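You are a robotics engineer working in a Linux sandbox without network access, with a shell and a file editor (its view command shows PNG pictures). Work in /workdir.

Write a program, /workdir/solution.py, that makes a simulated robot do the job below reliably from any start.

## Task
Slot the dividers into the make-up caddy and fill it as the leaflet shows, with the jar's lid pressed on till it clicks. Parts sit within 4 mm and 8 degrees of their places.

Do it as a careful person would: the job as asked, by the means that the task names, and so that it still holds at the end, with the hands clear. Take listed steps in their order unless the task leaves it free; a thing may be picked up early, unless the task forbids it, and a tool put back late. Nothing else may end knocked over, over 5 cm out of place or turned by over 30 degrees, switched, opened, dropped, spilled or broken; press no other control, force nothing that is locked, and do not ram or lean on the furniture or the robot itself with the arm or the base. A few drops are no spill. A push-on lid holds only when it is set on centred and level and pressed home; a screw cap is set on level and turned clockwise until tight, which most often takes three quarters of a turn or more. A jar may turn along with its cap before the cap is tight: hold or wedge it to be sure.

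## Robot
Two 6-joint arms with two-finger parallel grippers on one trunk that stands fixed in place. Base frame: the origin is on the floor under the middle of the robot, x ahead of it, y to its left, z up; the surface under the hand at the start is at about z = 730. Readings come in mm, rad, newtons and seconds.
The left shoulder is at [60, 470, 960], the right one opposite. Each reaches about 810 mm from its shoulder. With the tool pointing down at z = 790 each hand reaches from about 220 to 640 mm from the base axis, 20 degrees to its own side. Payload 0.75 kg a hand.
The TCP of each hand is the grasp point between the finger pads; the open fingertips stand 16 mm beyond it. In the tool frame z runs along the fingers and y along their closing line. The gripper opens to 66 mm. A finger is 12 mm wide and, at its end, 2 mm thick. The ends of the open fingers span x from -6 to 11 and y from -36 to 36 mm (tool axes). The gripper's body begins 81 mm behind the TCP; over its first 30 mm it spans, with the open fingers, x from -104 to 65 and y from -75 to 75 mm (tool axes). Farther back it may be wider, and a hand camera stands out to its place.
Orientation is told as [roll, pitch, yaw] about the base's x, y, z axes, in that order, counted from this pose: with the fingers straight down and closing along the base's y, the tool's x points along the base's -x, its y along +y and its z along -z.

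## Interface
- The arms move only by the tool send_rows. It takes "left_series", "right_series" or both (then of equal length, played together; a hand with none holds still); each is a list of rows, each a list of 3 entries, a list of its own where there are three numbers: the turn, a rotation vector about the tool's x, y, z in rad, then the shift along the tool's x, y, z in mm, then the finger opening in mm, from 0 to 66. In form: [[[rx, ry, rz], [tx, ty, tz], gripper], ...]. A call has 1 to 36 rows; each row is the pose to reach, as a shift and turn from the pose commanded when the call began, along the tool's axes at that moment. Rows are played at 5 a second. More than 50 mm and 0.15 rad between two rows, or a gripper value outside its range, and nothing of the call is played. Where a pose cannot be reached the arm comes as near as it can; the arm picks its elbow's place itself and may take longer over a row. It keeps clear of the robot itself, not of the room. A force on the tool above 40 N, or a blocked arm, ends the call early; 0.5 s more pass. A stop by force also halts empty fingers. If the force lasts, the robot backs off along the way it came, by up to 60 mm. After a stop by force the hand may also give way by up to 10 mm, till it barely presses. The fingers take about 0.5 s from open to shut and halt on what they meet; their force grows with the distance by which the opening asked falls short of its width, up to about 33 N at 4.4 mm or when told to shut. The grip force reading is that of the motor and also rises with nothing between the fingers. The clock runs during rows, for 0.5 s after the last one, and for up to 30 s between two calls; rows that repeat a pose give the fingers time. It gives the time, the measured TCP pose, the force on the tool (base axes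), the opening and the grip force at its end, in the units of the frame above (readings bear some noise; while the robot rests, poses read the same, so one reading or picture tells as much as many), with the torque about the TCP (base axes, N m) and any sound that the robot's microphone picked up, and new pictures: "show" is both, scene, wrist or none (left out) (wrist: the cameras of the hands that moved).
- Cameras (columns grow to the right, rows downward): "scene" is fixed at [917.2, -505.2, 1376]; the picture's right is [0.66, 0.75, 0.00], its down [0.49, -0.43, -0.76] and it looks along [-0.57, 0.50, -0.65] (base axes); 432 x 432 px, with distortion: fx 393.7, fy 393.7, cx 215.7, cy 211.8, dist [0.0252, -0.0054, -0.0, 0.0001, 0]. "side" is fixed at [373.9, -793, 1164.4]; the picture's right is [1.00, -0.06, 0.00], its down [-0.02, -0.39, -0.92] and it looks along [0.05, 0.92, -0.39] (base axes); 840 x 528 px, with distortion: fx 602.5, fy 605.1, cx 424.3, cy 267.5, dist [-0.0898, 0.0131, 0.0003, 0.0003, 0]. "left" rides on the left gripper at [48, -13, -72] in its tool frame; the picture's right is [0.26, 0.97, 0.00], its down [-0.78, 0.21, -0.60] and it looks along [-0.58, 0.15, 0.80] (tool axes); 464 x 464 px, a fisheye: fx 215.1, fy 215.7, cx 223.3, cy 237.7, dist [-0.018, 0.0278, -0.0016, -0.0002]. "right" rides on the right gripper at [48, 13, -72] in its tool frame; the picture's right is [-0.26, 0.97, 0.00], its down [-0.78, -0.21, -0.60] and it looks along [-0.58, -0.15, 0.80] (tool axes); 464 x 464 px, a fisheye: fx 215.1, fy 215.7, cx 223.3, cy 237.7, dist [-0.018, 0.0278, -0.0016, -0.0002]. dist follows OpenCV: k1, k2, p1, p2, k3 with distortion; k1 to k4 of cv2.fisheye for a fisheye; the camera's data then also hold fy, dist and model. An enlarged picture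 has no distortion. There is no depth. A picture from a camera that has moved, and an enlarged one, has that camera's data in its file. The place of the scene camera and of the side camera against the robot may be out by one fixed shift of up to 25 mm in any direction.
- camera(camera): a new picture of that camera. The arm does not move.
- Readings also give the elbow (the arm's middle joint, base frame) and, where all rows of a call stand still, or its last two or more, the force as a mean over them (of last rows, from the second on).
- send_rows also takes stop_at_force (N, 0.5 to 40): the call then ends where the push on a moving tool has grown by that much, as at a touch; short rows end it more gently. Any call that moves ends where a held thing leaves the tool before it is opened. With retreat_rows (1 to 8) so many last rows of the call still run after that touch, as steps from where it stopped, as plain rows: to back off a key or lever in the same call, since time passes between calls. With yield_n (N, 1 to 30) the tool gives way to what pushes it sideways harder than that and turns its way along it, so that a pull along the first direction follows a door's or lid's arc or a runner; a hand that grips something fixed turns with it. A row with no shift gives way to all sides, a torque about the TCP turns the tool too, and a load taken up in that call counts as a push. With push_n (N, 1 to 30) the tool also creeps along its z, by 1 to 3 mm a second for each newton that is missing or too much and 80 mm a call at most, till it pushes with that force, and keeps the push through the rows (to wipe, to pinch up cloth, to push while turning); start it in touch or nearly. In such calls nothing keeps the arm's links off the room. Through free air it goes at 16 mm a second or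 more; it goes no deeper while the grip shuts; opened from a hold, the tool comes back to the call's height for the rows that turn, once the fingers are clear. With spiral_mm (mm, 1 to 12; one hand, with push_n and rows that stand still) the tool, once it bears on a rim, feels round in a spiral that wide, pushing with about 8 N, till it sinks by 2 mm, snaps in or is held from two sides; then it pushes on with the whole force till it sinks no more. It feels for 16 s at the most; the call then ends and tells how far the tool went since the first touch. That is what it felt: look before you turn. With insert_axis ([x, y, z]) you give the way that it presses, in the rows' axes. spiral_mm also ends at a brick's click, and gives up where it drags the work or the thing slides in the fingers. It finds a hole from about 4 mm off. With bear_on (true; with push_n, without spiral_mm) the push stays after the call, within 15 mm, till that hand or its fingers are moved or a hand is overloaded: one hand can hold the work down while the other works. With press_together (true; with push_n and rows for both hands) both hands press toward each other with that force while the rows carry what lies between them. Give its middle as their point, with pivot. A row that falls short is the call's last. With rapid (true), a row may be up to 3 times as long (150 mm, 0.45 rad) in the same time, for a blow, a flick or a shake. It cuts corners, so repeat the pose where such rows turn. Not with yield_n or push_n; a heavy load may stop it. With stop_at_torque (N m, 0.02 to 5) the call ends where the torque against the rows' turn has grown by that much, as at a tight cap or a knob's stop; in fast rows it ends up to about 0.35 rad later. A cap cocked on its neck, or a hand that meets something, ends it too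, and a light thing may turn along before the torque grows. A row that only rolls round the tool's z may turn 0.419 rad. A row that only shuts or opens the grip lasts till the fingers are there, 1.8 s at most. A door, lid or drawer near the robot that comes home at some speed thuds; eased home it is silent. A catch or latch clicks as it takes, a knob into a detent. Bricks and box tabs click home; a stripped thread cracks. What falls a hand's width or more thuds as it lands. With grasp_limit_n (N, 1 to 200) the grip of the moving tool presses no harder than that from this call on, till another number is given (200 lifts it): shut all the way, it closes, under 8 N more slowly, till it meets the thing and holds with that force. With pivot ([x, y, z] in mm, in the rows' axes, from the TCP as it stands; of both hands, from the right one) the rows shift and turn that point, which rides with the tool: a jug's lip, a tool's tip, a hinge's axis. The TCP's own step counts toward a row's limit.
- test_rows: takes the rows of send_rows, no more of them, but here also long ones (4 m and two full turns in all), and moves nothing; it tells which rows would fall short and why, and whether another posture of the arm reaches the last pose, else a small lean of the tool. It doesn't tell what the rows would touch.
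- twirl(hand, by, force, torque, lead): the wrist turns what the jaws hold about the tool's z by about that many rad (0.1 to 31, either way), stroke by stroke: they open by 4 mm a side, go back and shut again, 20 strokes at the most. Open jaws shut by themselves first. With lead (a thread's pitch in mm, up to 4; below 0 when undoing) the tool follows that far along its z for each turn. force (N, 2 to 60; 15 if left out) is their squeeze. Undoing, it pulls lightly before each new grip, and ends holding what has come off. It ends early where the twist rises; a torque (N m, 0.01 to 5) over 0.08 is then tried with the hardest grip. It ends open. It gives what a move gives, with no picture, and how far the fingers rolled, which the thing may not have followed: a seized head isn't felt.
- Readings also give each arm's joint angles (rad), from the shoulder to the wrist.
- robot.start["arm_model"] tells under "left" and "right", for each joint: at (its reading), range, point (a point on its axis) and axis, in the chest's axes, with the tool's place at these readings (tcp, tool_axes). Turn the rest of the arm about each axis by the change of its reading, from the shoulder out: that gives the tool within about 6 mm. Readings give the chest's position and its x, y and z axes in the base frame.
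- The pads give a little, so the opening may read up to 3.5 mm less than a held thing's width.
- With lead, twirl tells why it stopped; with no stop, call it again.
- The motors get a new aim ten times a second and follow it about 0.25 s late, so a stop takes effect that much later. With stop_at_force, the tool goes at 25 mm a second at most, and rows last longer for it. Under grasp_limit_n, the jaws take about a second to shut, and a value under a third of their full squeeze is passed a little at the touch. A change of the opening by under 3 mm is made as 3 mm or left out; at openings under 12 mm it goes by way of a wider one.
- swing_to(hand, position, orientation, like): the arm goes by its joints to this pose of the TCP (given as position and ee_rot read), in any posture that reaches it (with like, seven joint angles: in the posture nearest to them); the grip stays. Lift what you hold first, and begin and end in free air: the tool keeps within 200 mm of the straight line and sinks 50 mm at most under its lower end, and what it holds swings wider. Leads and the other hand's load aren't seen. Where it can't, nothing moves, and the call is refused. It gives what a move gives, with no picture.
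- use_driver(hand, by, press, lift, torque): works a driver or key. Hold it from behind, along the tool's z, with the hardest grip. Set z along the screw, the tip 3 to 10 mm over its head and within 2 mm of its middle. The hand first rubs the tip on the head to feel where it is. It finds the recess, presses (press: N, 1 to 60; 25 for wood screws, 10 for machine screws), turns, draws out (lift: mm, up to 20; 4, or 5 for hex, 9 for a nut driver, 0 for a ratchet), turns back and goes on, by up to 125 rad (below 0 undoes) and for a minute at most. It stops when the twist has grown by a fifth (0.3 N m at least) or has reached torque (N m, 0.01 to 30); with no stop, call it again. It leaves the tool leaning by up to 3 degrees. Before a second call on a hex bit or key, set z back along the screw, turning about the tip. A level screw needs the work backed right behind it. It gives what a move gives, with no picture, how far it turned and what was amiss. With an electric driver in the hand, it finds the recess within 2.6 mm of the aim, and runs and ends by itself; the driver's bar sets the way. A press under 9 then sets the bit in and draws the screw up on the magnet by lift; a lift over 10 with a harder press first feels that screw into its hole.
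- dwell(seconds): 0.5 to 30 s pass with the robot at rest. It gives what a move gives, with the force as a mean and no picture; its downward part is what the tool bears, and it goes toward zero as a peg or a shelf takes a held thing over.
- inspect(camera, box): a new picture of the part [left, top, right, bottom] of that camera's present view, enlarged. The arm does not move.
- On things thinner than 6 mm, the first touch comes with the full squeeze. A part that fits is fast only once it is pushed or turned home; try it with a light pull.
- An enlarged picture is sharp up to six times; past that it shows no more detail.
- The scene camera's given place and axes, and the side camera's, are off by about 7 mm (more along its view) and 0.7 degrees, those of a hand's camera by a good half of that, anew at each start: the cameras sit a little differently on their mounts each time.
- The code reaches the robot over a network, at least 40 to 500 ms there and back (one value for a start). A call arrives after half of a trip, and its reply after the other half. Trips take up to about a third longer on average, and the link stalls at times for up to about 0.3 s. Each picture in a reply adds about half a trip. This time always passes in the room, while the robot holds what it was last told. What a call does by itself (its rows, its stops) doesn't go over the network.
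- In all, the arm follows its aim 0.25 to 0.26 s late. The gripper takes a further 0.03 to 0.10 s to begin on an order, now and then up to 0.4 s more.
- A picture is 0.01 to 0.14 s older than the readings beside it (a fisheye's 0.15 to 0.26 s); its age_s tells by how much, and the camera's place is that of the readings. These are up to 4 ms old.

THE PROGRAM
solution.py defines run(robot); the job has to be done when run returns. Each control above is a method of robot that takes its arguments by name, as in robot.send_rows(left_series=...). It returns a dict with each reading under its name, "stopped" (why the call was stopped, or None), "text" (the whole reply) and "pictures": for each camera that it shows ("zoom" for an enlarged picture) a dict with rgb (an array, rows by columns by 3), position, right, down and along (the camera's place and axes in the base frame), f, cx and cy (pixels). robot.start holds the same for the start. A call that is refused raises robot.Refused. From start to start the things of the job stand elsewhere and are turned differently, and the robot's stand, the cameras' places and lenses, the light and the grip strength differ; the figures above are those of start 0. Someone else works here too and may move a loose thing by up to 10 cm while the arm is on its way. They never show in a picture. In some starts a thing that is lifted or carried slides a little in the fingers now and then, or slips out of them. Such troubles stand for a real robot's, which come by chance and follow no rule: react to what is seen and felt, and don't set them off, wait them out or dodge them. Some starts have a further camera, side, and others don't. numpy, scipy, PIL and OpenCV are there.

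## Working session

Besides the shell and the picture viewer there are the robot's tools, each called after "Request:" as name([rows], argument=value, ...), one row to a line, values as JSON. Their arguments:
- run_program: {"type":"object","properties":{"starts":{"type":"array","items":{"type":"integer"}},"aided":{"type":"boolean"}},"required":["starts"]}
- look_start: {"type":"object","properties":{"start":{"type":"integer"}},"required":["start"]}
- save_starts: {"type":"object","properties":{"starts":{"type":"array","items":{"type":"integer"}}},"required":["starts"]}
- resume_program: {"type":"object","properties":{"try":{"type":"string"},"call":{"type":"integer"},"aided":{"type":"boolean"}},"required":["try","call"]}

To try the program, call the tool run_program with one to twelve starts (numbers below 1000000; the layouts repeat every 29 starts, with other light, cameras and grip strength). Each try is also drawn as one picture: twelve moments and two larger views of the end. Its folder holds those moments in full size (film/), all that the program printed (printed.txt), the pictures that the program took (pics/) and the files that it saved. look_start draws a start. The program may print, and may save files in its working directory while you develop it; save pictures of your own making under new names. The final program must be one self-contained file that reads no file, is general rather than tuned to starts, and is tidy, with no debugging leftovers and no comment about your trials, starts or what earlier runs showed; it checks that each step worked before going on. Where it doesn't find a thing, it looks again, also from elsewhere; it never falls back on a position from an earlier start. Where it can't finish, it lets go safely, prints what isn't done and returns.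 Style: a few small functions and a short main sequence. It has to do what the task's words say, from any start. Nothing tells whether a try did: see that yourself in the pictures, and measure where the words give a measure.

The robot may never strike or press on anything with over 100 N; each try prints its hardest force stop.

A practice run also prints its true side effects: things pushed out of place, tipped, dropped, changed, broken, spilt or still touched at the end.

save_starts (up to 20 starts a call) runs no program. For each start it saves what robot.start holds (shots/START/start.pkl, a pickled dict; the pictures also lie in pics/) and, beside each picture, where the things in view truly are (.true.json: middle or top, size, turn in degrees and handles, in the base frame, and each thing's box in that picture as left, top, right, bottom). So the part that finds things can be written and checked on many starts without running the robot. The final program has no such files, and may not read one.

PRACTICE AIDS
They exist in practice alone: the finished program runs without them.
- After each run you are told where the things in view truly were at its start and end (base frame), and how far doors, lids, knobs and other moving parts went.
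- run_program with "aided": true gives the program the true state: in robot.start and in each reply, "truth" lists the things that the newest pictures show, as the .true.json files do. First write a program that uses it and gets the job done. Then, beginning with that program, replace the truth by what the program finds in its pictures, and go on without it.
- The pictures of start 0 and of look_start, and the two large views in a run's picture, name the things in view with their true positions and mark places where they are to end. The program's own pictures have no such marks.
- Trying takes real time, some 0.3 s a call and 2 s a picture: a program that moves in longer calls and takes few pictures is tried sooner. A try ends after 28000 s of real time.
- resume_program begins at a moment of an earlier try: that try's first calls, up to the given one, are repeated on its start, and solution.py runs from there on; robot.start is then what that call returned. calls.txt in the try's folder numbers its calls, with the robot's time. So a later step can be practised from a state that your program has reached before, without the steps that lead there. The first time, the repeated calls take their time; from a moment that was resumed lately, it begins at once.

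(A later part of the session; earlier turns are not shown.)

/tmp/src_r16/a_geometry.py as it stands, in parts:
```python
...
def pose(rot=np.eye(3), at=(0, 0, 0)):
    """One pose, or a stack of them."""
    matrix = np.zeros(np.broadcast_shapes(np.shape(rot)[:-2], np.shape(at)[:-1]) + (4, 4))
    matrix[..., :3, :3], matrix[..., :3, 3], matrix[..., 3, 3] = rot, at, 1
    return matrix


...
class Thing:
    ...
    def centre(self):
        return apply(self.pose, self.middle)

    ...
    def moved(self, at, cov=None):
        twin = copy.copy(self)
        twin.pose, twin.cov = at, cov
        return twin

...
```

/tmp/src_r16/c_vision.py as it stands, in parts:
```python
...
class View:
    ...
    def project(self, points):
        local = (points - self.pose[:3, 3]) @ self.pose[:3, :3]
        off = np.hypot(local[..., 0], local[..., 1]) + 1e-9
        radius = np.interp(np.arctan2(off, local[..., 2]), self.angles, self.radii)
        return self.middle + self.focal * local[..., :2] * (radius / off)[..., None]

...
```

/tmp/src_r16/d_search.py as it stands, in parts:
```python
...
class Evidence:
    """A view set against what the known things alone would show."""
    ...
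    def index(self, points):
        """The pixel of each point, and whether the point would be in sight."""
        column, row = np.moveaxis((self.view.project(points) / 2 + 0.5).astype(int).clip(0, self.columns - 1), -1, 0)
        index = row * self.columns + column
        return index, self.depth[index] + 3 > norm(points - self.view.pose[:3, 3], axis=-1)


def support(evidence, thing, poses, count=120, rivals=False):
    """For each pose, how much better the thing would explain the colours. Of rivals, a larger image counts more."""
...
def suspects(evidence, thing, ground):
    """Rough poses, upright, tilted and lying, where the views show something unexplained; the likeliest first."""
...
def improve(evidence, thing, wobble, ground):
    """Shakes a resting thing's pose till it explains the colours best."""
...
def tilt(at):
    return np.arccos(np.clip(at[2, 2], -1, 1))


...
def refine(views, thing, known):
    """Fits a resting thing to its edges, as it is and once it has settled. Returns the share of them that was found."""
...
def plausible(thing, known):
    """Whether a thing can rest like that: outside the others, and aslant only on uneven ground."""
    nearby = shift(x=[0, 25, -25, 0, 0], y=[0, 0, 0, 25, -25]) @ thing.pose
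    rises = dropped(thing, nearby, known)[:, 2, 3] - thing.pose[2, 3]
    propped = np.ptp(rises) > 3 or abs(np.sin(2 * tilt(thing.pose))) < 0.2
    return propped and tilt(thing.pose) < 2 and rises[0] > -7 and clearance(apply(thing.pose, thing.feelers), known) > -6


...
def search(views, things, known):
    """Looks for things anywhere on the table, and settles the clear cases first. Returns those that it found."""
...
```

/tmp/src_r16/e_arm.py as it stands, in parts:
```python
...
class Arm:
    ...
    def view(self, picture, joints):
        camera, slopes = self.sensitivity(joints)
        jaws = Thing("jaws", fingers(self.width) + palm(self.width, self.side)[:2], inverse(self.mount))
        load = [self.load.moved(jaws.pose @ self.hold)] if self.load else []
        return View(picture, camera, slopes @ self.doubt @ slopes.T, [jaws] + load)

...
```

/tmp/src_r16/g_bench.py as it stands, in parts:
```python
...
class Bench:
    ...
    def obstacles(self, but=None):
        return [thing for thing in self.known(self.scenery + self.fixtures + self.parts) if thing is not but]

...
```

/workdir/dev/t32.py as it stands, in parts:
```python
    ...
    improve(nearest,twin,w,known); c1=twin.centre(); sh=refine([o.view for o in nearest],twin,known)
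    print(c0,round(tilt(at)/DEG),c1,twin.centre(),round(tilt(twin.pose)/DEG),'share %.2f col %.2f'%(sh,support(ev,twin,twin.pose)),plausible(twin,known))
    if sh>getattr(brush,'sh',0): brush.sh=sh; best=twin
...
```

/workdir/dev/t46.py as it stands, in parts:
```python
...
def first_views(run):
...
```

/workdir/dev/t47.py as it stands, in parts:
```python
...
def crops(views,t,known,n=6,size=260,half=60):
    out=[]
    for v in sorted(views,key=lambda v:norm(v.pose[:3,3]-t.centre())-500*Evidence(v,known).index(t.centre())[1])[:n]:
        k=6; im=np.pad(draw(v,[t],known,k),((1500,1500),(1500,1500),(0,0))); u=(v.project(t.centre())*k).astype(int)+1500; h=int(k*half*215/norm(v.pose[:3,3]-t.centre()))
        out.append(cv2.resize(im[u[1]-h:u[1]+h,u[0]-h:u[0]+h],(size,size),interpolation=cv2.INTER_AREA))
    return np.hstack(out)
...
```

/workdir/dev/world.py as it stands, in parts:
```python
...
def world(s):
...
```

```bash
cd /workdir/dev && cat lg.sh lc.sh ov.py st.py t46.py t47.py; for r in ../runs/018_*; do python ev.py $(basename $r) 2>&1 | tail -3; done
```

```text
#!/bin/bash
# lg.sh RUN from to : condensed log
awk -v a=$2 -v b=$3 '{n=substr($1,2)+0} n>=a && n<=b' /workdir/runs/$1/log.txt | grep -v "${4:- look }" | sed -E 's/^\[([0-9]+) [^]]*\] +/\1 /; s/\[ +/[/g; s/ +\]/]/g; s/  +/ /g' | cut -c1-190
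#!/bin/bash
# lc.sh RUN from to : very condensed log
/workdir/dev/lg.sh $1 $2 $3 | sed -E 's/exam ([^ ]+ [^ ]+) .*part at/exam \1/; s/\]\[[^]]*\] F/] F/; s/ stops so far.*//' | cut -c1-110
import sys,cv2,numpy as np
# ov.py run size cols call...
run,size,cols=sys.argv[1],int(sys.argv[2]),int(sys.argv[3]); ims=[]
for c in sys.argv[4:]:
    r=run
    if ':' in c: r,c=c.split(':')
    im=cv2.imread(f'/workdir/runs/{r}/ov/{c}.jpg'); im=cv2.resize(im,(size,size),interpolation=cv2.INTER_AREA); cv2.putText(im,c,(5,20),0,.7,(0,255,255),2); ims.append(im)
while len(ims)%cols: ims.append(ims[0]*0)
cv2.imwrite('/workdir/view/a.png',np.vstack([np.hstack(ims[i:i+cols]) for i in range(0,len(ims),cols)]))
"""loading saved benches with the current code"""
from replay import *
import io,lab
def revive(f,robot=None):
    class Loader(pickle.Unpickler):
        def persistent_load(s,n): return robot if n=='ROBOT' else None if n=='NONE' else getattr(lab,n)
    o=Loader(f).load(); b=o[0] if isinstance(o,tuple) else o
    for t in b.scenery+b.fixtures+b.parts: at=t.pose; t.__dict__.pop('skin',0); t.__dict__.pop('feelers',0); t.__init__(t.name,SHAPES[t.name],at)
    if not hasattr(b,'steps'): b.steps=[b.seated[s.part] if s.part in b.seated and b.seated[s.part].base is not b.board else s for s in leaflet_steps(b.tray,b.parts)]; b.close_ups=[]
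    return o
def state(run,n,robot=None): return revive(open(f'/workdir/runs/{run}/state{n}.pkl','rb'),robot)
def states(run): return sorted(int(f.split('state')[-1][:-4]) for f in glob.glob(f'/workdir/runs/{run}/state*.pkl'))
def runs(p): return sorted(os.path.basename(d) for d in glob.glob(f'/workdir/runs/{p}*'))
class Tape:
    """a robot that plays a record back from call i on, whatever moves are asked for"""
    class Refused(Exception): pass
    def __init__(s,run,i=0): s.R=records(run); s.start=unpack(s.R[0][2]); s.i=i
    def send_rows(s,**kw):
        j=s.i
        while j+1<len(s.R) and s.R[j+1][0]=='send_rows': j+=1
        return next(s.R[k][2] for k in range(j,-1,-1) if s.R[k][0] in ('send_rows','start'))
    def camera(s,camera,box=None):
        s.i+=1
        while s.R[s.i][0]=='send_rows': s.i+=1
        assert s.R[s.i][1]['camera']==camera; return unpack(s.R[s.i][2])
    inspect=camera
def spy(name):
    calls=[]; f=getattr(lab,name)
    def g(*a,**k): r=f(*a,**k); calls.append((a,r)); return r
    setattr(lab,name,g); return calls
"""python t46.py RUN... : first survey's views are cached; search with several DICE seeds, compared with truth"""
from st import *
def first_views(run):
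    f=f'/tmp/fv_{run}.pkl'; T=Tape(run); b=Bench(T); shots=list(b.first_shots)
    for n,k,d in T.R[1:]:
        if n=='send_rows': [a.read(d) for a in b.arms if a.name+'_series' in k]
        elif n=='camera':
            a=b.arms[k['camera']=='right']; shots.append((a,unpack(d)['pictures'][a.name],a.joints))
            if len(shots)==10: break
    b.calibrate(shots); views=[]
    for a,p,j in shots: a.forget(1); views.append(b.register(a,p,j,(4,2,1.2))[0])
    return b,views
def truths(run):
    s=int(run.split('start')[1]); T=truth.things(s%29); Bi=inverse(true_board(T))
    return [(t['name'],apply(Bi,np.array(t['centre'],float)),t['tilt']) for t in T]
if __name__=='__main__':
  for run in sys.argv[1:]:
    b,views=first_views(run); tr=truths(run); poses=[v.pose for v in views]; o=''
    calls=spy('find')
    for seed in range(int(os.environ.get('SEEDS',2))):
        lab.DICE=np.random.default_rng(seed+1); calls.clear(); t0=time.time()
        for v,p in zip(views,poses): v.pose=p
        found=search(views,b.lost,b.obstacles()); mer={a[1]:r[1] for a,r in calls}
        for t in b.lost:
            if t not in found: o+=f' {t.name[:9]} MISSED {mer[t]:.2f}'
            elif t.name!='leaflet':
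                d,tl=min((norm(c-t.centre()),tl) for n,c,tl in tr+[(t.name,np.ones(3)*999,0)] if n==t.name)
                if d>5 or abs(tl-tilt(t.pose)/DEG)>5: o+=f' {t.name[:9]} {t.pose[:3,3].round()} d{d:.0f} t{tilt(t.pose)/DEG:.0f}/{tl} {mer[t]:.2f}'
        o+=f' [{min(mer[t] for t in found):.2f} {time.time()-t0:.0f}s] |'
    print(run,o,flush=True)
"""python t47.py RUN:name ... : crops of the first survey's views round the found thing"""
from t46 import *
rows=[]
def crops(views,t,known,n=6,size=260,half=60):
    out=[]
    for v in sorted(views,key=lambda v:norm(v.pose[:3,3]-t.centre())-500*Evidence(v,known).index(t.centre())[1])[:n]:
        k=6; im=np.pad(draw(v,[t],known,k),((1500,1500),(1500,1500),(0,0))); u=(v.project(t.centre())*k).astype(int)+1500; h=int(k*half*215/norm(v.pose[:3,3]-t.centre()))
        out.append(cv2.resize(im[u[1]-h:u[1]+h,u[0]-h:u[0]+h],(size,size),interpolation=cv2.INTER_AREA))
    return np.hstack(out)
if __name__=='__main__':
  for a in sys.argv[1:]:
    run,name=a.split(':'); b,views=first_views(run); found=search(views,b.lost,b.obstacles()); t=next(t for t in sorted(b.lost,key=lambda t:t in found) if name in t.name)
    if t not in found: t.pose=min((p.pose for p in world(int(run.split('start')[1])%29)[2] if p.name==t.name),key=lambda p:-min(norm(p[:3,3]-f.pose[:3,3]) for f in found))
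    print(a,t in found,t.pose[:3,3],t.pose[:3,2]*57,b.scenery[1].pose[:3,3]); rows.append(crops(views,t,b.obstacles()+[f for f in found if f is not t],half=t.radius*1.2))
  cv2.imwrite('/workdir/view/a.png',np.vstack(rows)[...,::-1])
018_start119 tray moved 1 |  div0.8 div0.2 div1.4 bot0.8 jar0.8 lid0.8 sta1.7 bru0.8 jar0.7 bot0.4 hol1.5 lip0.3 lip2.3 lip0.2 lip2.1
     338:brush stand 4mm (during blusher )
018_start120 tray moved 4 |  div1.0 div1.1 div0.0 bot0.8 jar1.5 lid1.5 sta1.9 bru1.6 jar1.1 bot0.8 hol1.7 lip1.4 lip0.9 lip1.5 lip2.2
     674:brush stand 4mm (during blusher ) 721:brush stand 5mm (during blusher ) 727:brush stand 5mm (during blusher ) 805:brush stand 4mm (during blusher ) 899:brush stand 4mm (during blusher ) 905:brush stand 4mm (during blusher ) 942:brush stand 4mm (during blusher ) 990:brush stand 4mm (during blusher )
018_start123 tray moved 3 |  div0.5 div0.5 div1.0 bot2.0 jar0.6 lid0.6 sta0.5 bru0.5 jar1.2 bot2.7 hol2.6 lip313.8z-67t90 lip2.9 lip2.8 lip1.6
     846:make-up caddy leaflet 4mm (during gold lip)
018_start126 tray moved 10 |  div1.2 div0.3 div1.0 bot3.0 jar0.4 lid0.4 sta1.0 bru0.7 jar1.9 bot0.8 hol2.0 lip1.9 lip1.6 lip1.9 lip1.4
     131:caddy tray 4mm (during short di)
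018_start128 tray moved 2 |  div0.9 div0.3 div1.0 bot0.6 jar1.2 lid1.2 sta0.6 bru0.4 jar1.4 bot0.6 hol1.1 lip1.0 lip1.6 lip1.8 lip1.6
    
018_start129 tray moved 21 |  div0.0 div1.0 div1.0 bot2.7 jar1.1 lid1.1 sta0.5 bru1.1 jar0.5 bot2.1 hol1.8 lip2.1 lip2.7 lip2.1 lip2.1
     434:caddy tray 4mm (during short di) 848:caddy tray 4mm (during short di) 1205:cotton pad jar 7mm (during jar lid) 1241:cotton pad jar 5mm (during closed j) 1241:jar lid 6mm (during closed j) 1415:lipstick holder 4mm (during gold lip)
018_start132 tray moved 6 |  div0.7 div0.7 div0.0 bot0.8 jar2.0 lid2.0 sta1.1 bru0.7 jar1.3 bot1.4 hol0.2 lip1.4 lip1.1 lip0.9 lip0.8
    
018_start134 tray moved 7 |  div0.6 div0.7 div0.0 bot1.2 jar0.9 lid0.9 sta2.1 bru1.3 jar0.8 bot1.1 hol2.0 lip1.4 lip2.1 lip1.5 lip3.0
     591:lipstick holder 6mm (during gold lip) 693:lipstick holder 6mm (during gold lip)
018_start137 tray moved 2 |  div0.7 div0.7 div0.0 bot2.3 jar1.0 lid1.0 sta0.7 bru0.4 jar0.7 bot2.0 hol2.0 lip1.9 lip1.6 lip1.2 lip2.2
    
018_start141 tray moved 2 |  div0.2 div0.2 div1.0 bot1.8 jar1.3 lid1.3 sta0.8 bru1.2 jar0.8 bot1.8 hol0.5 lip1.3 lip1.4 lip1.3 lip0.8
     320:brush stand 4mm (during blusher )
018_start143 tray moved 5 |  div1.0 div1.2 div0.0 bot1.5 jar2.3 lid2.3 sta0.3 bru1.5 jar2.6 bot1.5 hol1.1 lip319.9z-67t90 lip0.7 lip1.1 lip0.9
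    
018_start144 tray moved 2 |  div0.7 div0.7 div0.0 bot0.5 jar0.8 lid0.8 sta1.1 bru1.1 jar0.9 bot1.5 hol0.8 lip1.9 lip2.0 lip0.8 lip0.8
    
```

```bash
cd /workdir/dev && grep -E "SURVEY|TROUBLE|PLAN" ../runs/018_start123/log.txt | cut -c1-420 | head -12; echo; grep -E "SURVEY|TROUBLE|PLAN" ../runs/018_start143/log.txt | cut -c1-420 | head -16
```

```text
[55 147s c43] SURVEY lost ['gold lipstick'] short[-218    0    0] short[-268    0    0] handl[-319    0    0] blush[325 116   0] toner[174 164  17]t90 stand[-196  164   -1]t9 lid[275  10   0] holde[-214 -128    0] pad[178  43   0] cream[ 224 -133    0] colog[255 110   0] gold[-160  -32    0] gold[ 116 -149    0] gold[ 80 149   0] gold[0 0 0] leafl[105 278 -10] tray[ 0 45  0]
[55 147s c54] PLAN short short handl toner pad stand lid blush holde cream colog gold gold gold gold  short:7.9 short:6.4 handl:7.1 toner:8.6 pad:3.8 stand:5.8 lid:2.0 blush:4.6 holde:8.2 cream:2.0 colog:1.8 gold:2.1 gold:2.8 gold:3.5
[635 1234s c148] TROUBLE the gold lipstick or its place is not to be seen
[658 1285s c155] SURVEY lost [] short[38 47  6] short[-38  48   6] handl[ 0 47  6] blush[-76  83  20] toner[ 0 85  6] stand[-76  83   6] holde[-79  13   6] close[75 83  6] cream[75 12  6] colog[-2 12  6] gold[-64  28  32] gold[-93  28  32] gold[-64  -1  32] gold[274 291   5]t59 leafl[105 278 -10] tray[ 0 47  0]
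[658 1285s c167] PLAN gold  gold:12.8 gold^:11.9 gold:2.7 gold^:12.0 gold:3.0
[666 1327s c172] TROUBLE the fingers shut to 0.0 mm on the gold lipstick
[690 1380s c175] SURVEY lost [] short[37 48  6] short[-39  48   6] handl[-1 48  6] blush[-76  84  20] toner[ 0 85  6] stand[-76  84   6] holde[-78  14   6] close[75 83  6] cream[76 12  6] colog[-2 12  6] gold[-64  28  32] gold[-93  28  32] gold[-64  -1  32] gold[274 292   5]t59 leafl[105 278 -10] tray[-1 48  0]
[690 1380s c188] PLAN gold  gold:13.6 gold^:13.1 gold:3.1 gold^:13.1 gold:2.7
[698 1417s c192] TROUBLE the fingers shut to 0.0 mm on the gold lipstick
[722 1467s c196] SURVEY lost [] short[38 48  6] short[-38  48   6] handl[ 0 48  6] blush[-76  84  20] toner[ 0 85  6] stand[-76  84   6] holde[-78  14   6] close[75 83  6] cream[75 12  6] colog[-2 13  6] gold[-64  28  32] gold[-93  28  32] gold[-64  -1  32] gold[274 293   5]t58 leafl[105 278 -10] tray[ 0 48  0]
[722 1467s c208] PLAN gold  gold:12.8 gold^:11.7 gold:2.7 gold^:12.5 gold:3.1
[730 1504s c213] TROUBLE the fingers shut to 0.0 mm on the gold lipstick

[37 96s c28] SURVEY lost [] short[-219    0    0] short[-269    0    0] handl[-319    1    0] blush[325 116   0] toner[169 130   0] stand[-196  121    0] lid[275  10   0] holde[-233 -123    0] pad[196  23   0] cream[213 -68   0] colog[402  56 -10] gold[ 140 -133    0] gold[-142  -57    0] gold[157 -52   0] gold[-192 -167  102]t87 leafl[ 75 255 -10] tray[ 0 46  0]
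[37 96s c52] PLAN short short handl toner pad stand lid blush holde cream colog gold gold gold gold  short:2.9 short:2.5 handl:1.7 toner:2.1 pad:3.8 stand:2.2 lid:2.0 blush:4.1 holde:4.0 cream:1.9 colog:1.9 gold:1.7 gold:2.0 gold:2.1 gold:7.2
[551 1017s c174] TROUBLE the gold lipstick is not where it was
[592 1111s c189] SURVEY lost [] short[43 48  6] short[-33  47   6] handl[ 5 47  6] blush[-71  82  20] toner[ 4 84  6] stand[-71  82   6] holde[-71  10   6] close[82 84  6] cream[83 14  6] colog[ 5 13  6] gold[-56  25  32] gold[-85  25  32] gold[-56  -4  32] gold[-192 -167  102]t87 leafl[ 75 255 -10] tray[ 5 47  0]
[592 1111s c195] PLAN gold  gold:6.6
[595 1140s c203] TROUBLE the gold lipstick is not where it was
[636 1232s c217] SURVEY lost [] short[43 48  6] short[-33  47   6] handl[ 5 48  6] blush[-71  83  20] toner[ 4 85  6] stand[-71  83   6] holde[-71  10   6] close[82 84  6] cream[83 14  6] colog[ 4 13  6] gold[-56  25  32] gold[-85  25  32] gold[-56  -4  32] gold[-192 -167  102]t87 leafl[ 75 255 -10] tray[ 5 48  0]
[636 1232s c223] PLAN gold  gold:6.4
[639 1258s c229] TROUBLE the gold lipstick is not where it was
[698 1396s c261] SURVEY lost ['gold lipstick'] short[43 48  6] short[-33  47   6] handl[ 5 47  6] blush[-71  83  20] toner[ 4 84  6] stand[-71  83   6] holde[-71  11   6] close[82 84  6] cream[83 14  6] colog[ 4 12  6] gold[-57  25  32] gold[-86  25  32] gold[-56  -4  32] gold[-192 -167  102]t87 leafl[ 75 255 -10] tray[ 5 47  0]
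[698 1396s c261] PLAN gold 
[698 1396s c261] TROUBLE the gold lipstick or its place is not to be seen
[738 1491s c274] SURVEY lost [] short[43 48  6] short[-33  47   6] handl[ 5 47  6] blush[-72  81  20] toner[ 4 84  6] stand[-72  81   6] holde[-71  10   6] close[82 84  6] cream[83 14  6] colog[ 5 12  6] gold[-57  25  32] gold[-86  25  32] gold[-56  -4  32] gold[-192 -167  102]t87 leafl[ 75 255 -10] tray[ 5 47  0]
[738 1491s c281] PLAN gold  gold:7.6
[740 1515s c289] TROUBLE the gold lipstick is not where it was
[780 1604s c308] SURVEY lost [] short[43 48  6] short[-33  47   6] handl[ 5 47  6] blush[-71  83  20] toner[ 4 84  6] stand[-71  83   6] holde[-71  10   6] close[82 84  6] cream[83 14  6] colog[ 5 12  6] gold[-57  25  32] gold[-86  25  32] gold[-56  -4  32] gold[-156 -166  102]t89 leafl[ 75 255 -10] tray[ 5 47  0]
```

```bash
cd /workdir/dev && cat replay.py world.py lab.py truth.py sub.py; cat > t48.py <<'E'
from t46 import *
for run in sys.argv[1:]:
    b,views=first_views(run); s=int(run.split('start')[1])
    W=world(s%29)[2]; L=[p for p in W if p.name=='gold lipstick' and tilt(p.pose)>1][0]
    print(run,L.pose[:3,3],L.pose[:3,2], b.arms[0].base[:3,3])
    ims=[]
    for v in views:
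        im=v.rgb.copy(); u=v.project(L.centre()).astype(int); cv2.circle(im,tuple(u.tolist()),22,(255,0,0),1); ims.append(cv2.resize(im,(380,380)))
    cv2.imwrite(f'/workdir/view/{s}.png',np.vstack([np.hstack(ims[:5]),np.hstack(ims[5:])])[...,::-1])
E
python t48.py 018_start123 018_start143
```

```text
"""replay a recorded run through the current code as far as calls agree: from replay import *"""
from world import *
import pickle
def records(run):
    out=[]
    with open(f'/workdir/runs/{run}/rec.pkl','rb') as f:
        while True:
            try: out.append(pickle.load(f))
            except EOFError: return out
def unpack(r):
    r=dict(r); r['pictures']={k:{**p,'rgb':cv2.imdecode(p['png'],1)} for k,p in r['pictures'].items()}; return r
class Replay:
    class Refused(Exception): pass
    def __init__(s,run): s.R=records(run); s.start=unpack(s.R[0][2]); s.i=0
    def __getattr__(s,name):
        def call(**kw):
            s.i+=1; assert s.R[s.i][0]==name,(s.i,name,s.R[s.i][0]); return unpack(s.R[s.i][2])
        return call
time.sleep=lambda s:None
np.set_printoptions(precision=1, suppress=True, linewidth=220)
from lab import *
NAMES=['short divider']*2+['handle divider','cotton pad jar','toner bottle','brush stand','jar lid','blusher brush','cold cream jar','cologne bottle','lipstick holder']+['gold lipstick']*4
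def true_pose(t,Bi):
    th=Thing(t['name'],SHAPES[t['name']]); c=apply(Bi,np.array(t['centre'],float)); yaw=t['yaw']*DEG+np.arctan2(Bi[1,0],Bi[0,0])
    if t['tilt']==0: return shift(c[0],c[1],t['foot_top_z'][0]-740)@turn(z=yaw)
    d=np.array([np.sign(c[0]),0,0]) if abs(c[0])-360>abs(c[1])-160 else np.array([0,np.sign(c[1]),0])
    if t['tilt']>45:
        e=np.array([-np.sin(yaw),np.cos(yaw),0]); d=e*np.sign(e@d)
    return shift(*c)@turn(*(np.cross(UP,d)*t['tilt']*DEG))@turn(z=yaw)@shift(*-th.middle)
def world(s):
    T=truth.things(s)
    if s+29<40:
        for t in truth.things(s+29):
            if not any(o['name']==t['name'] and norm(np.subtract(o['centre'],t['centre']))<15 for o in T): pass
    Bi=inverse(true_board(T)); parts=[]
    for n in dict.fromkeys(NAMES):
        ps=[Thing(n,SHAPES[n],true_pose(t,Bi)) for t in T if t['name']==n]
        parts+=sorted(ps,key=lambda p:-p.pose[0,3])
    lx,ly={3:(-94,277),7:(105,279),20:(-7,280),19:(-70,260),21:(0,244),18:(0,279)}.get(s%29,(0,260))
    fixed=[Thing(n,SHAPES[n],p) for n,p in (('table',pose()),('trunk',Bi),('board',pose()),('socket',pose()),('leaflet',shift(lx,ly,-10)),('tray',shift(0,45)))]
    return Bi,fixed,parts
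import os; os.environ['OPENBLAS_NUM_THREADS']='1'
import glob,time,sys
from truth import *
import truth
for _f in sorted(glob.glob(os.environ.get('SRC','/workdir/src')+'/*.py')): exec(compile(open(_f).read(),_f,'exec'))
def campose(c): return pose(np.c_[c['right'],c['down'],c['along']],c['position'])
def ortho(T): return pose(Rotation.from_matrix(T[:3,:3]).as_matrix(),T[:3,3])
def true_board(T):
    A=[];B=[]
    for t in T:
        loc={'handle divider':(-318,0),'jar lid':(275,10),'blusher brush':(325,115),'purple work board':(0,0),'caddy tray':(0,45)}.get(t['name'])
        if loc: A.append(loc);B.append(t['centre'][:2])
    A=np.array(A)@[1,1j];B=np.array(B)@[1,1j]
    r=np.sum((B-B.mean())*np.conj(A-A.mean())); r/=abs(r); c=B.mean()-r*A.mean()
    return shift(c.real,c.imag,740)@turn(z=np.angle(r))
def true_things(s):
    T=truth.things(s); B=true_board(T)
    out=[Thing('board',SHAPES['board'],B),Thing('tray',SHAPES['tray'],B@shift(0,45,0))]
    for t in T:
        if t['name'] in SHAPES and t['tilt']==0:
            out.append(Thing(t['name'],SHAPES[t['name']],shift(*t['centre'][:2],t['foot_top_z'][0])@turn(z=t['yaw']*DEG)))
    for t in out: t.cov=spread((.4,.4,.02),(.02,.02,.3))
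    out[0].cov=spread(.01,.001)
    return out,[Thing('table',SHAPES['table'],B)]
def draw(view,things,others,k=2):
    im=cv2.resize(view.rgb,None,fx=k,fy=k,interpolation=cv2.INTER_CUBIC)
    e=Edges(view,things,others,3); p,m,w=e.match(things,0.9)
    for u,ww in zip(e.pixels,w): cv2.circle(im,tuple((((u+.5)*k-.5)*16).round().astype(int).tolist()),16,(0,255,0) if ww>0.12 else (255,0,0),-1,cv2.LINE_AA,4)
    return im
import json,pickle,glob,numpy as np
def things(s):
    out=[]
    for f in sorted(glob.glob(f'/workdir/shots/{s}/pics/*.true.json')):
        for t in json.load(open(f))['things']:
            if not any(o['name']==t['name'] and o['centre']==t['centre'] for o in out): out.append(t)
    return out
def start(s): return pickle.load(open(f'/workdir/shots/{s}/start.pkl','rb'))
import cv2
def log(run):
    L=pickle.load(open(f'/workdir/runs/{run}/log.pkl','rb'))
    for l in L:
        for p in l.get('pictures',{}).values():
            if 'png' in p: p['rgb']=cv2.imdecode(p.pop('png'),1)
    return L
def show(ims,cols,out='a',scale=1):
    h=max(i.shape[0] for i in ims); w=max(i.shape[1] for i in ims)
    S=np.zeros((-(-len(ims)//cols)*h,cols*w,3),np.uint8)
    for k,i in enumerate(ims): S[(k//cols)*h:(k//cols)*h+i.shape[0],(k%cols)*w:(k%cols)*w+i.shape[1]]=i
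    if scale!=1: S=cv2.resize(S,None,fx=scale,fy=scale,interpolation=cv2.INTER_CUBIC if scale>1 else cv2.INTER_AREA)
    cv2.imwrite(f'/workdir/view/{out}.png',S[...,::-1])
np.set_printoptions(precision=2,suppress=True,linewidth=200)
def sub(p,*pairs):
    p=p if p[0]=='/' else '/workdir/'+(p if '/' in p else 'src/'+p); s=open(p).read()
    for a,b in zip(pairs[::2],pairs[1::2]):
        assert s.count(a)==1,(p,a,s.count(a)); s=s.replace(a,b)
    open(p,'w').write(s)
018_start123 [-369.6    7.    -0. ] [-1.   0.1  0. ] [  37.6 -490.6 -740. ]
018_start143 [-366.3   74.7   -0. ] [-1. -0.  0.] [  50. -375. -740.]
```

View /workdir/view/123.png

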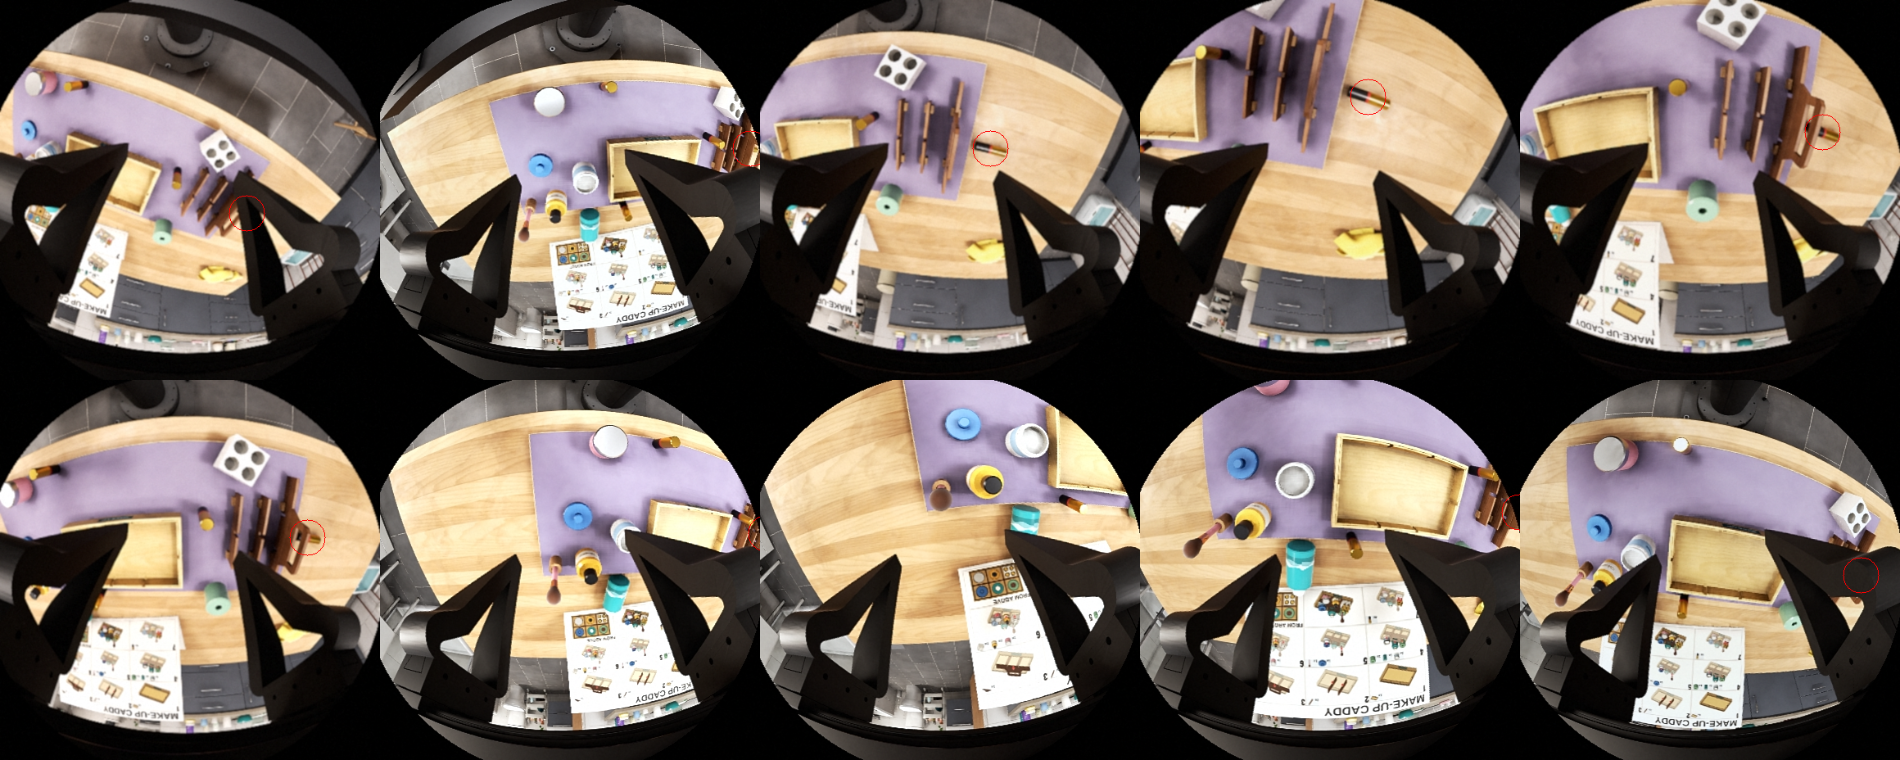

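View /workdir/view/143.png

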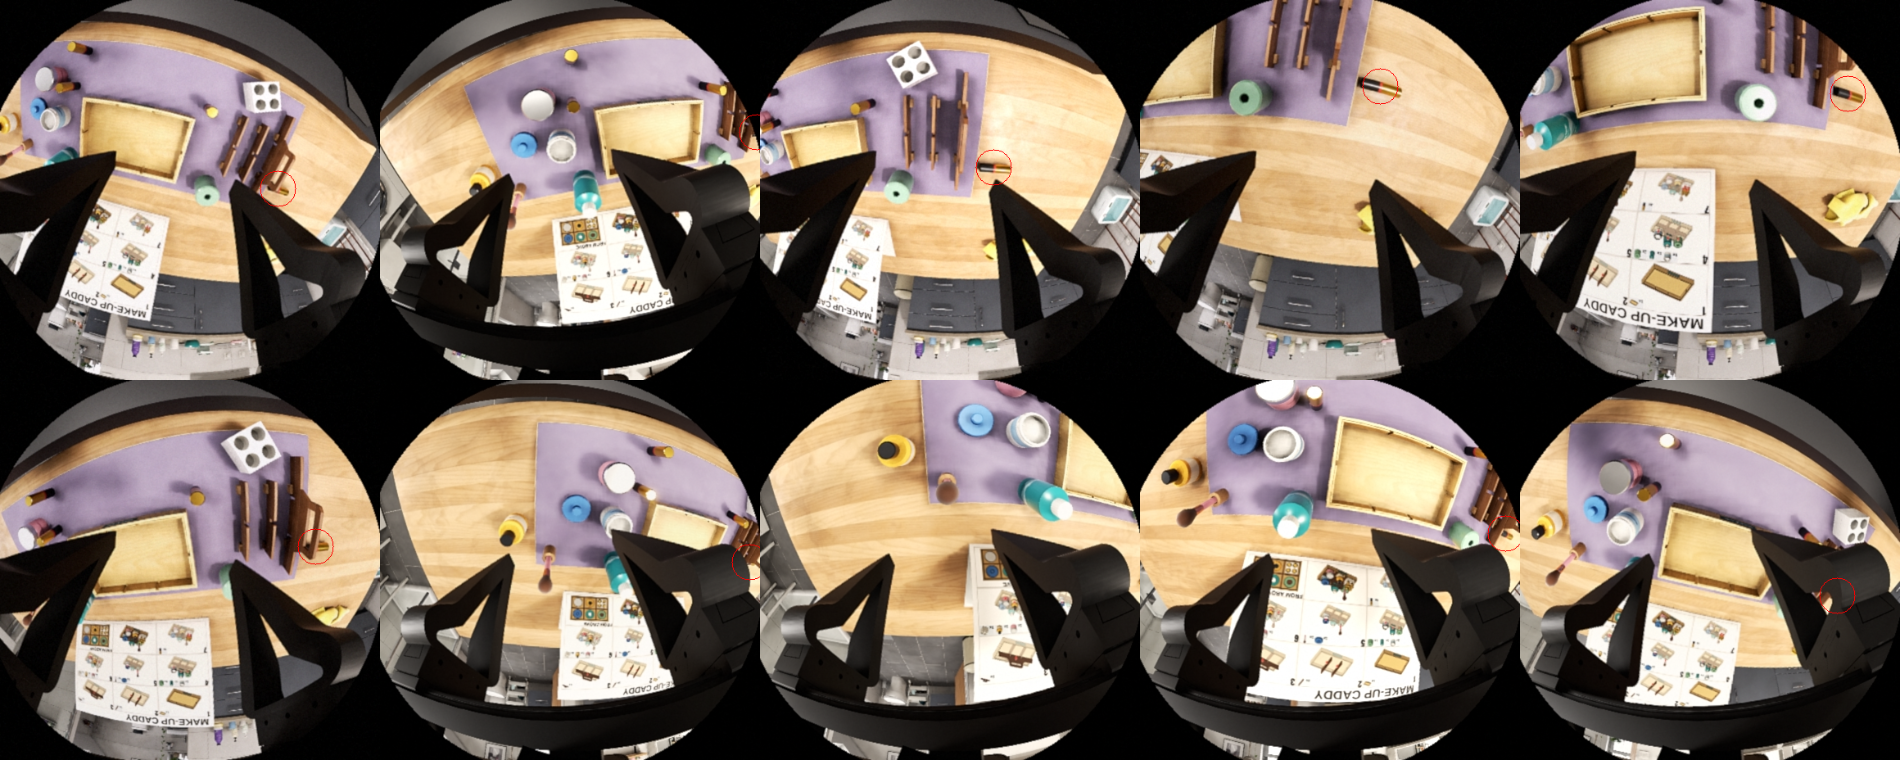

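```bash
cd /workdir/dev && cat > t49.py <<'E'
from t47 import *
rows=[]
for run in sys.argv[1:]:
    b,views=first_views(run); s=int(run.split('start')[1])
    W=world(s%29)[2]; L=[p for p in W if p.name=='gold lipstick' and tilt(p.pose)>1][0]
    found=search(views,b.lost[:-1],b.obstacles()); known=b.obstacles()+[f for f in found if norm(f.centre()-L.centre())>20]
    ev=[Evidence(v,known) for v in views]; t=b.lost[-1]
    print(run,'true',L.centre(),L.pose[:3,2],'support',support(ev,t,L.pose), 'n found',len(found))
    tw=t.moved(L.pose); print(' refine from truth %.2f'%refine([v for v in views],tw,known),tw.centre(),tw.pose[:3,2]*57,'support %.2f'%support(ev,tw,tw.pose),plausible(tw,known))
    rows.append(crops(views,tw,known,half=45))
    for at,w in suspects(ev,t,known):
        twin=t.moved(at); c0=twin.centre()
        nearest = sorted(ev, key=lambda one: norm(one.view.pose[:3, 3] - at[:3, 3]) - 500 * one.index(twin.centre())[1])[:4 + int(t.radius / 35)]
        s0=support(ev,t,at,24); improve(nearest,twin,w,known); c1=twin.centre(); a1=twin.pose[:3,2]*57; s1=support(ev,t,twin.pose)
        sh=refine([o.view for o in nearest],twin,known)
        print('  ',c0,at[:3,2],w,'%.2f'%s0,'->',c1,a1,'%.2f'%s1,'->',twin.centre(),twin.pose[:3,2]*57,'share %.2f col %.2f'%(sh,support(ev,twin,twin.pose)),plausible(twin,known))
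cv2.imwrite('/workdir/view/a.png',np.vstack(rows)[...,::-1])
E
rm -f ../view/a.png; python t49.py 018_start123 018_start143
```

```text
018_start123 true [-404.5    9.3    0. ] [-1.   0.1  0. ] support 0.3098129378029611 n found 11
 refine from truth 0.94 [-405.    10.9    0. ] [-56.9   3.8   0.1] support 0.30 True
   [248. 288.  25.] [0. 0. 1.] 0 0.54 -> [245.3 284.6  29.2] [ 0.  0. 57.] 0.36 -> [250.2 284.6  29.2] [ 0. -0. 57.] share 0.50 col 0.28 True
   [216.  312.   42.7] [ 0.7 -0.7  0. ] 0.2 0.65 -> [221.8 302.2  36. ] [ 47.8  -9.5 -29.6] 0.43 -> [217.7 304.7  32.3] [ 45.  -10.2 -33.5] share 0.57 col 0.37 False
   [248.  312.   36.6] [-0.3 -0.9  0. ] 0.2 0.66 -> [250.5 294.6  18.7] [-53.1   2.2  20.5] 0.47 -> [247.5 295.2  16.7] [-53.5   6.8  18.4] share 0.56 col 0.40 True
   [248. 288.  25.] [0. 0. 1.] 0.2 0.54 -> [241.8 299.9  27. ] [-40.4  15.   37.3] 0.49 -> [239.7 296.7  21.1] [-50.1   7.1  26.2] share 0.64 col 0.30 True
   [224.  296.   36.2] [0. 0. 1.] 0 0.39 -> [241.8 282.9  27.2] [ 0.  0. 57.] 0.40 -> [238.  283.4  27.1] [-0.  0. 57.] share 0.40 col 0.32 True
   [224.  296.   36.2] [0. 0. 1.] 0.2 0.34 -> [234.3 295.6  23.7] [-30.4  18.   44.8] 0.45 -> [237.5 296.   22.5] [-40.5  17.8  36. ] share 0.59 col 0.42 True
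   [248.  304.   46.7] [0. 0. 1.] 0 0.13 -> [244.1 284.5  29.7] [ 0.  0. 57.] 0.45 -> [248.2 290.6  29.6] [ 0.  0. 57.] share 0.58 col 0.45 True
   [-480.  336.    0.] [ 1.  -0.3  0. ] 0.2 0.25 -> [-482.4  328.9    0.6] [56.5  7.7  1.2] 0.18 -> [-470.4  325.3   -0.2] [56.9 -2.6 -0.3] share 0.31 col 0.11 True
   [-536.  312.    0.] [ 1.  -0.1  0. ] 0.2 0.18 -> [-542.6  314.     0.6] [56.4 -8.3  1. ] 0.28 -> [-550.8  313.     0.2] [ 56.1 -10.    0.4] share 0.46 col 0.19 True
   [248.  304.   46.7] [0. 0. 1.] 0.2 0.21 -> [240.3 292.3  34.3] [-33.6   0.1  46. ] 0.52 -> [242.5 292.7  33. ] [-38.1  -0.9  42.4] share 0.65 col 0.53 True
   [-456.  304.   25.] [0. 0. 1.] 0 -0.08 -> [-464.2  301.1   25. ] [ 0.  0. 57.] -0.05 -> [-456.2  295.9   25. ] [ 0. -0. 57.] share 0.18 col -0.10 True
   [-456.  304.   25.] [0. 0. 1.] 0.2 -0.08 -> [-458.9  309.4   16.8] [  4.3 -48.4  29.8] 0.27 -> [-457.   310.8   17.8] [  7.3 -46.7  31.8] share 0.36 col 0.28 False
018_start143 true [-401.3   74.4    0. ] [-1. -0.  0.] support 0.14310357063869442 n found 11
 refine from truth 0.93 [-401.1   75.8   -0.3] [-57.   -0.3  -0.3] support 0.21 True
   [208.  264.   23.6] [ 0.3 -0.9  0. ] 0.2 0.74 -> [192.9 263.8  35.6] [ 40.3 -21.2 -34.4] 0.30 -> [182.6 269.3  36.2] [ 30.1 -22.2 -43. ] share 0.59 col -0.01 False
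   [200. 248.  25.] [0. 0. 1.] 0 0.41 -> [200.4 246.5  34. ] [ 0.  0. 57.] 0.15 -> [198.3 245.6  34. ] [-0. -0. 57.] share 0.48 col 0.12 True
   [184.  272.   37.4] [ 0.3 -1.   0. ] 0.2 0.50 -> [189.9 263.3  34.2] [ 47.5 -17.4 -26.2] 0.28 -> [182.3 269.9  34.9] [ 35.5 -26.7 -35.8] share 0.57 col 0.04 False
   [200. 248.  25.] [0. 0. 1.] 0.2 0.41 -> [199.1 251.9  22.6] [43.5  8.  35.9] 0.08 -> [202.6 260.1  17.5] [47.4 18.6 25.6] share 0.60 col 0.08 True
   [ 360. -200.  128.] [0. 0. 1.] 0 0.13 -> [ 376.8 -188.6   25. ] [ 0.  0. 57.] -0.83 -> [ 377.5 -191.5   25. ] [-0. -0. 57.] share 0.15 col -0.81 True
   [  80. -192.  128.] [0. 0. 1.] 0 0.09 -> [  93.7 -180.3   25. ] [ 0.  0. 57.] -0.82 -> [  91.8 -174.4   25. ] [-0.  0. 57.] share 0.12 col -0.92 True
   [192.  264.   47.7] [0. 0. 1.] 0 0.07 -> [198.7 242.7  26.9] [ 0.  0. 57.] -0.00 -> [200.3 250.4  26.8] [-0.  0. 57.] share 0.55 col 0.10 True
   [ 360. -200.  128.] [0. 0. 1.] 0.2 0.13 -> [ 366.5 -212.7  110.5] [  2.3 -49.6  28.1] 0.16 -> [ 363.5 -215.7  107.1] [ -2.4 -54.3  17.1] share 0.00 col 0.16 True
   [  80. -192.  128.] [0. 0. 1.] 0.2 0.09 -> [  91.9 -175.8   26.2] [-1.9 10.1 56.1] -0.83 -> [  90.7 -178.5   26. ] [-3.   6.  56.6] share 0.20 col -0.84 True
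   [192.  264.   47.7] [0. 0. 1.] 0.2 0.06 -> [196.6 254.2  20.3] [40.8 14.8 36.9] 0.10 -> [202.5 261.1  16. ] [47.  16.9 27.5] share 0.63 col 0.11 True
   [-480.  384.    0.] [ 1.  -0.2  0. ] 0.2 0.11 -> [-482.   394.2    0.6] [56.5 -7.3  1.8] 0.16 -> [-479.9  392.    -0.3] [ 55.9 -11.1   0.7] share 0.54 col 0.13 True
   [-504.  320.    0.] [ 0.6 -0.8  0. ] 0.2 0.10 -> [-501.1  331.6    0.1] [ 51.  -25.4  -0.5] 0.07 -> [-497.3  330.9   -0. ] [ 52.8 -21.5   0.1] share 0.38 col 0.04 True
```

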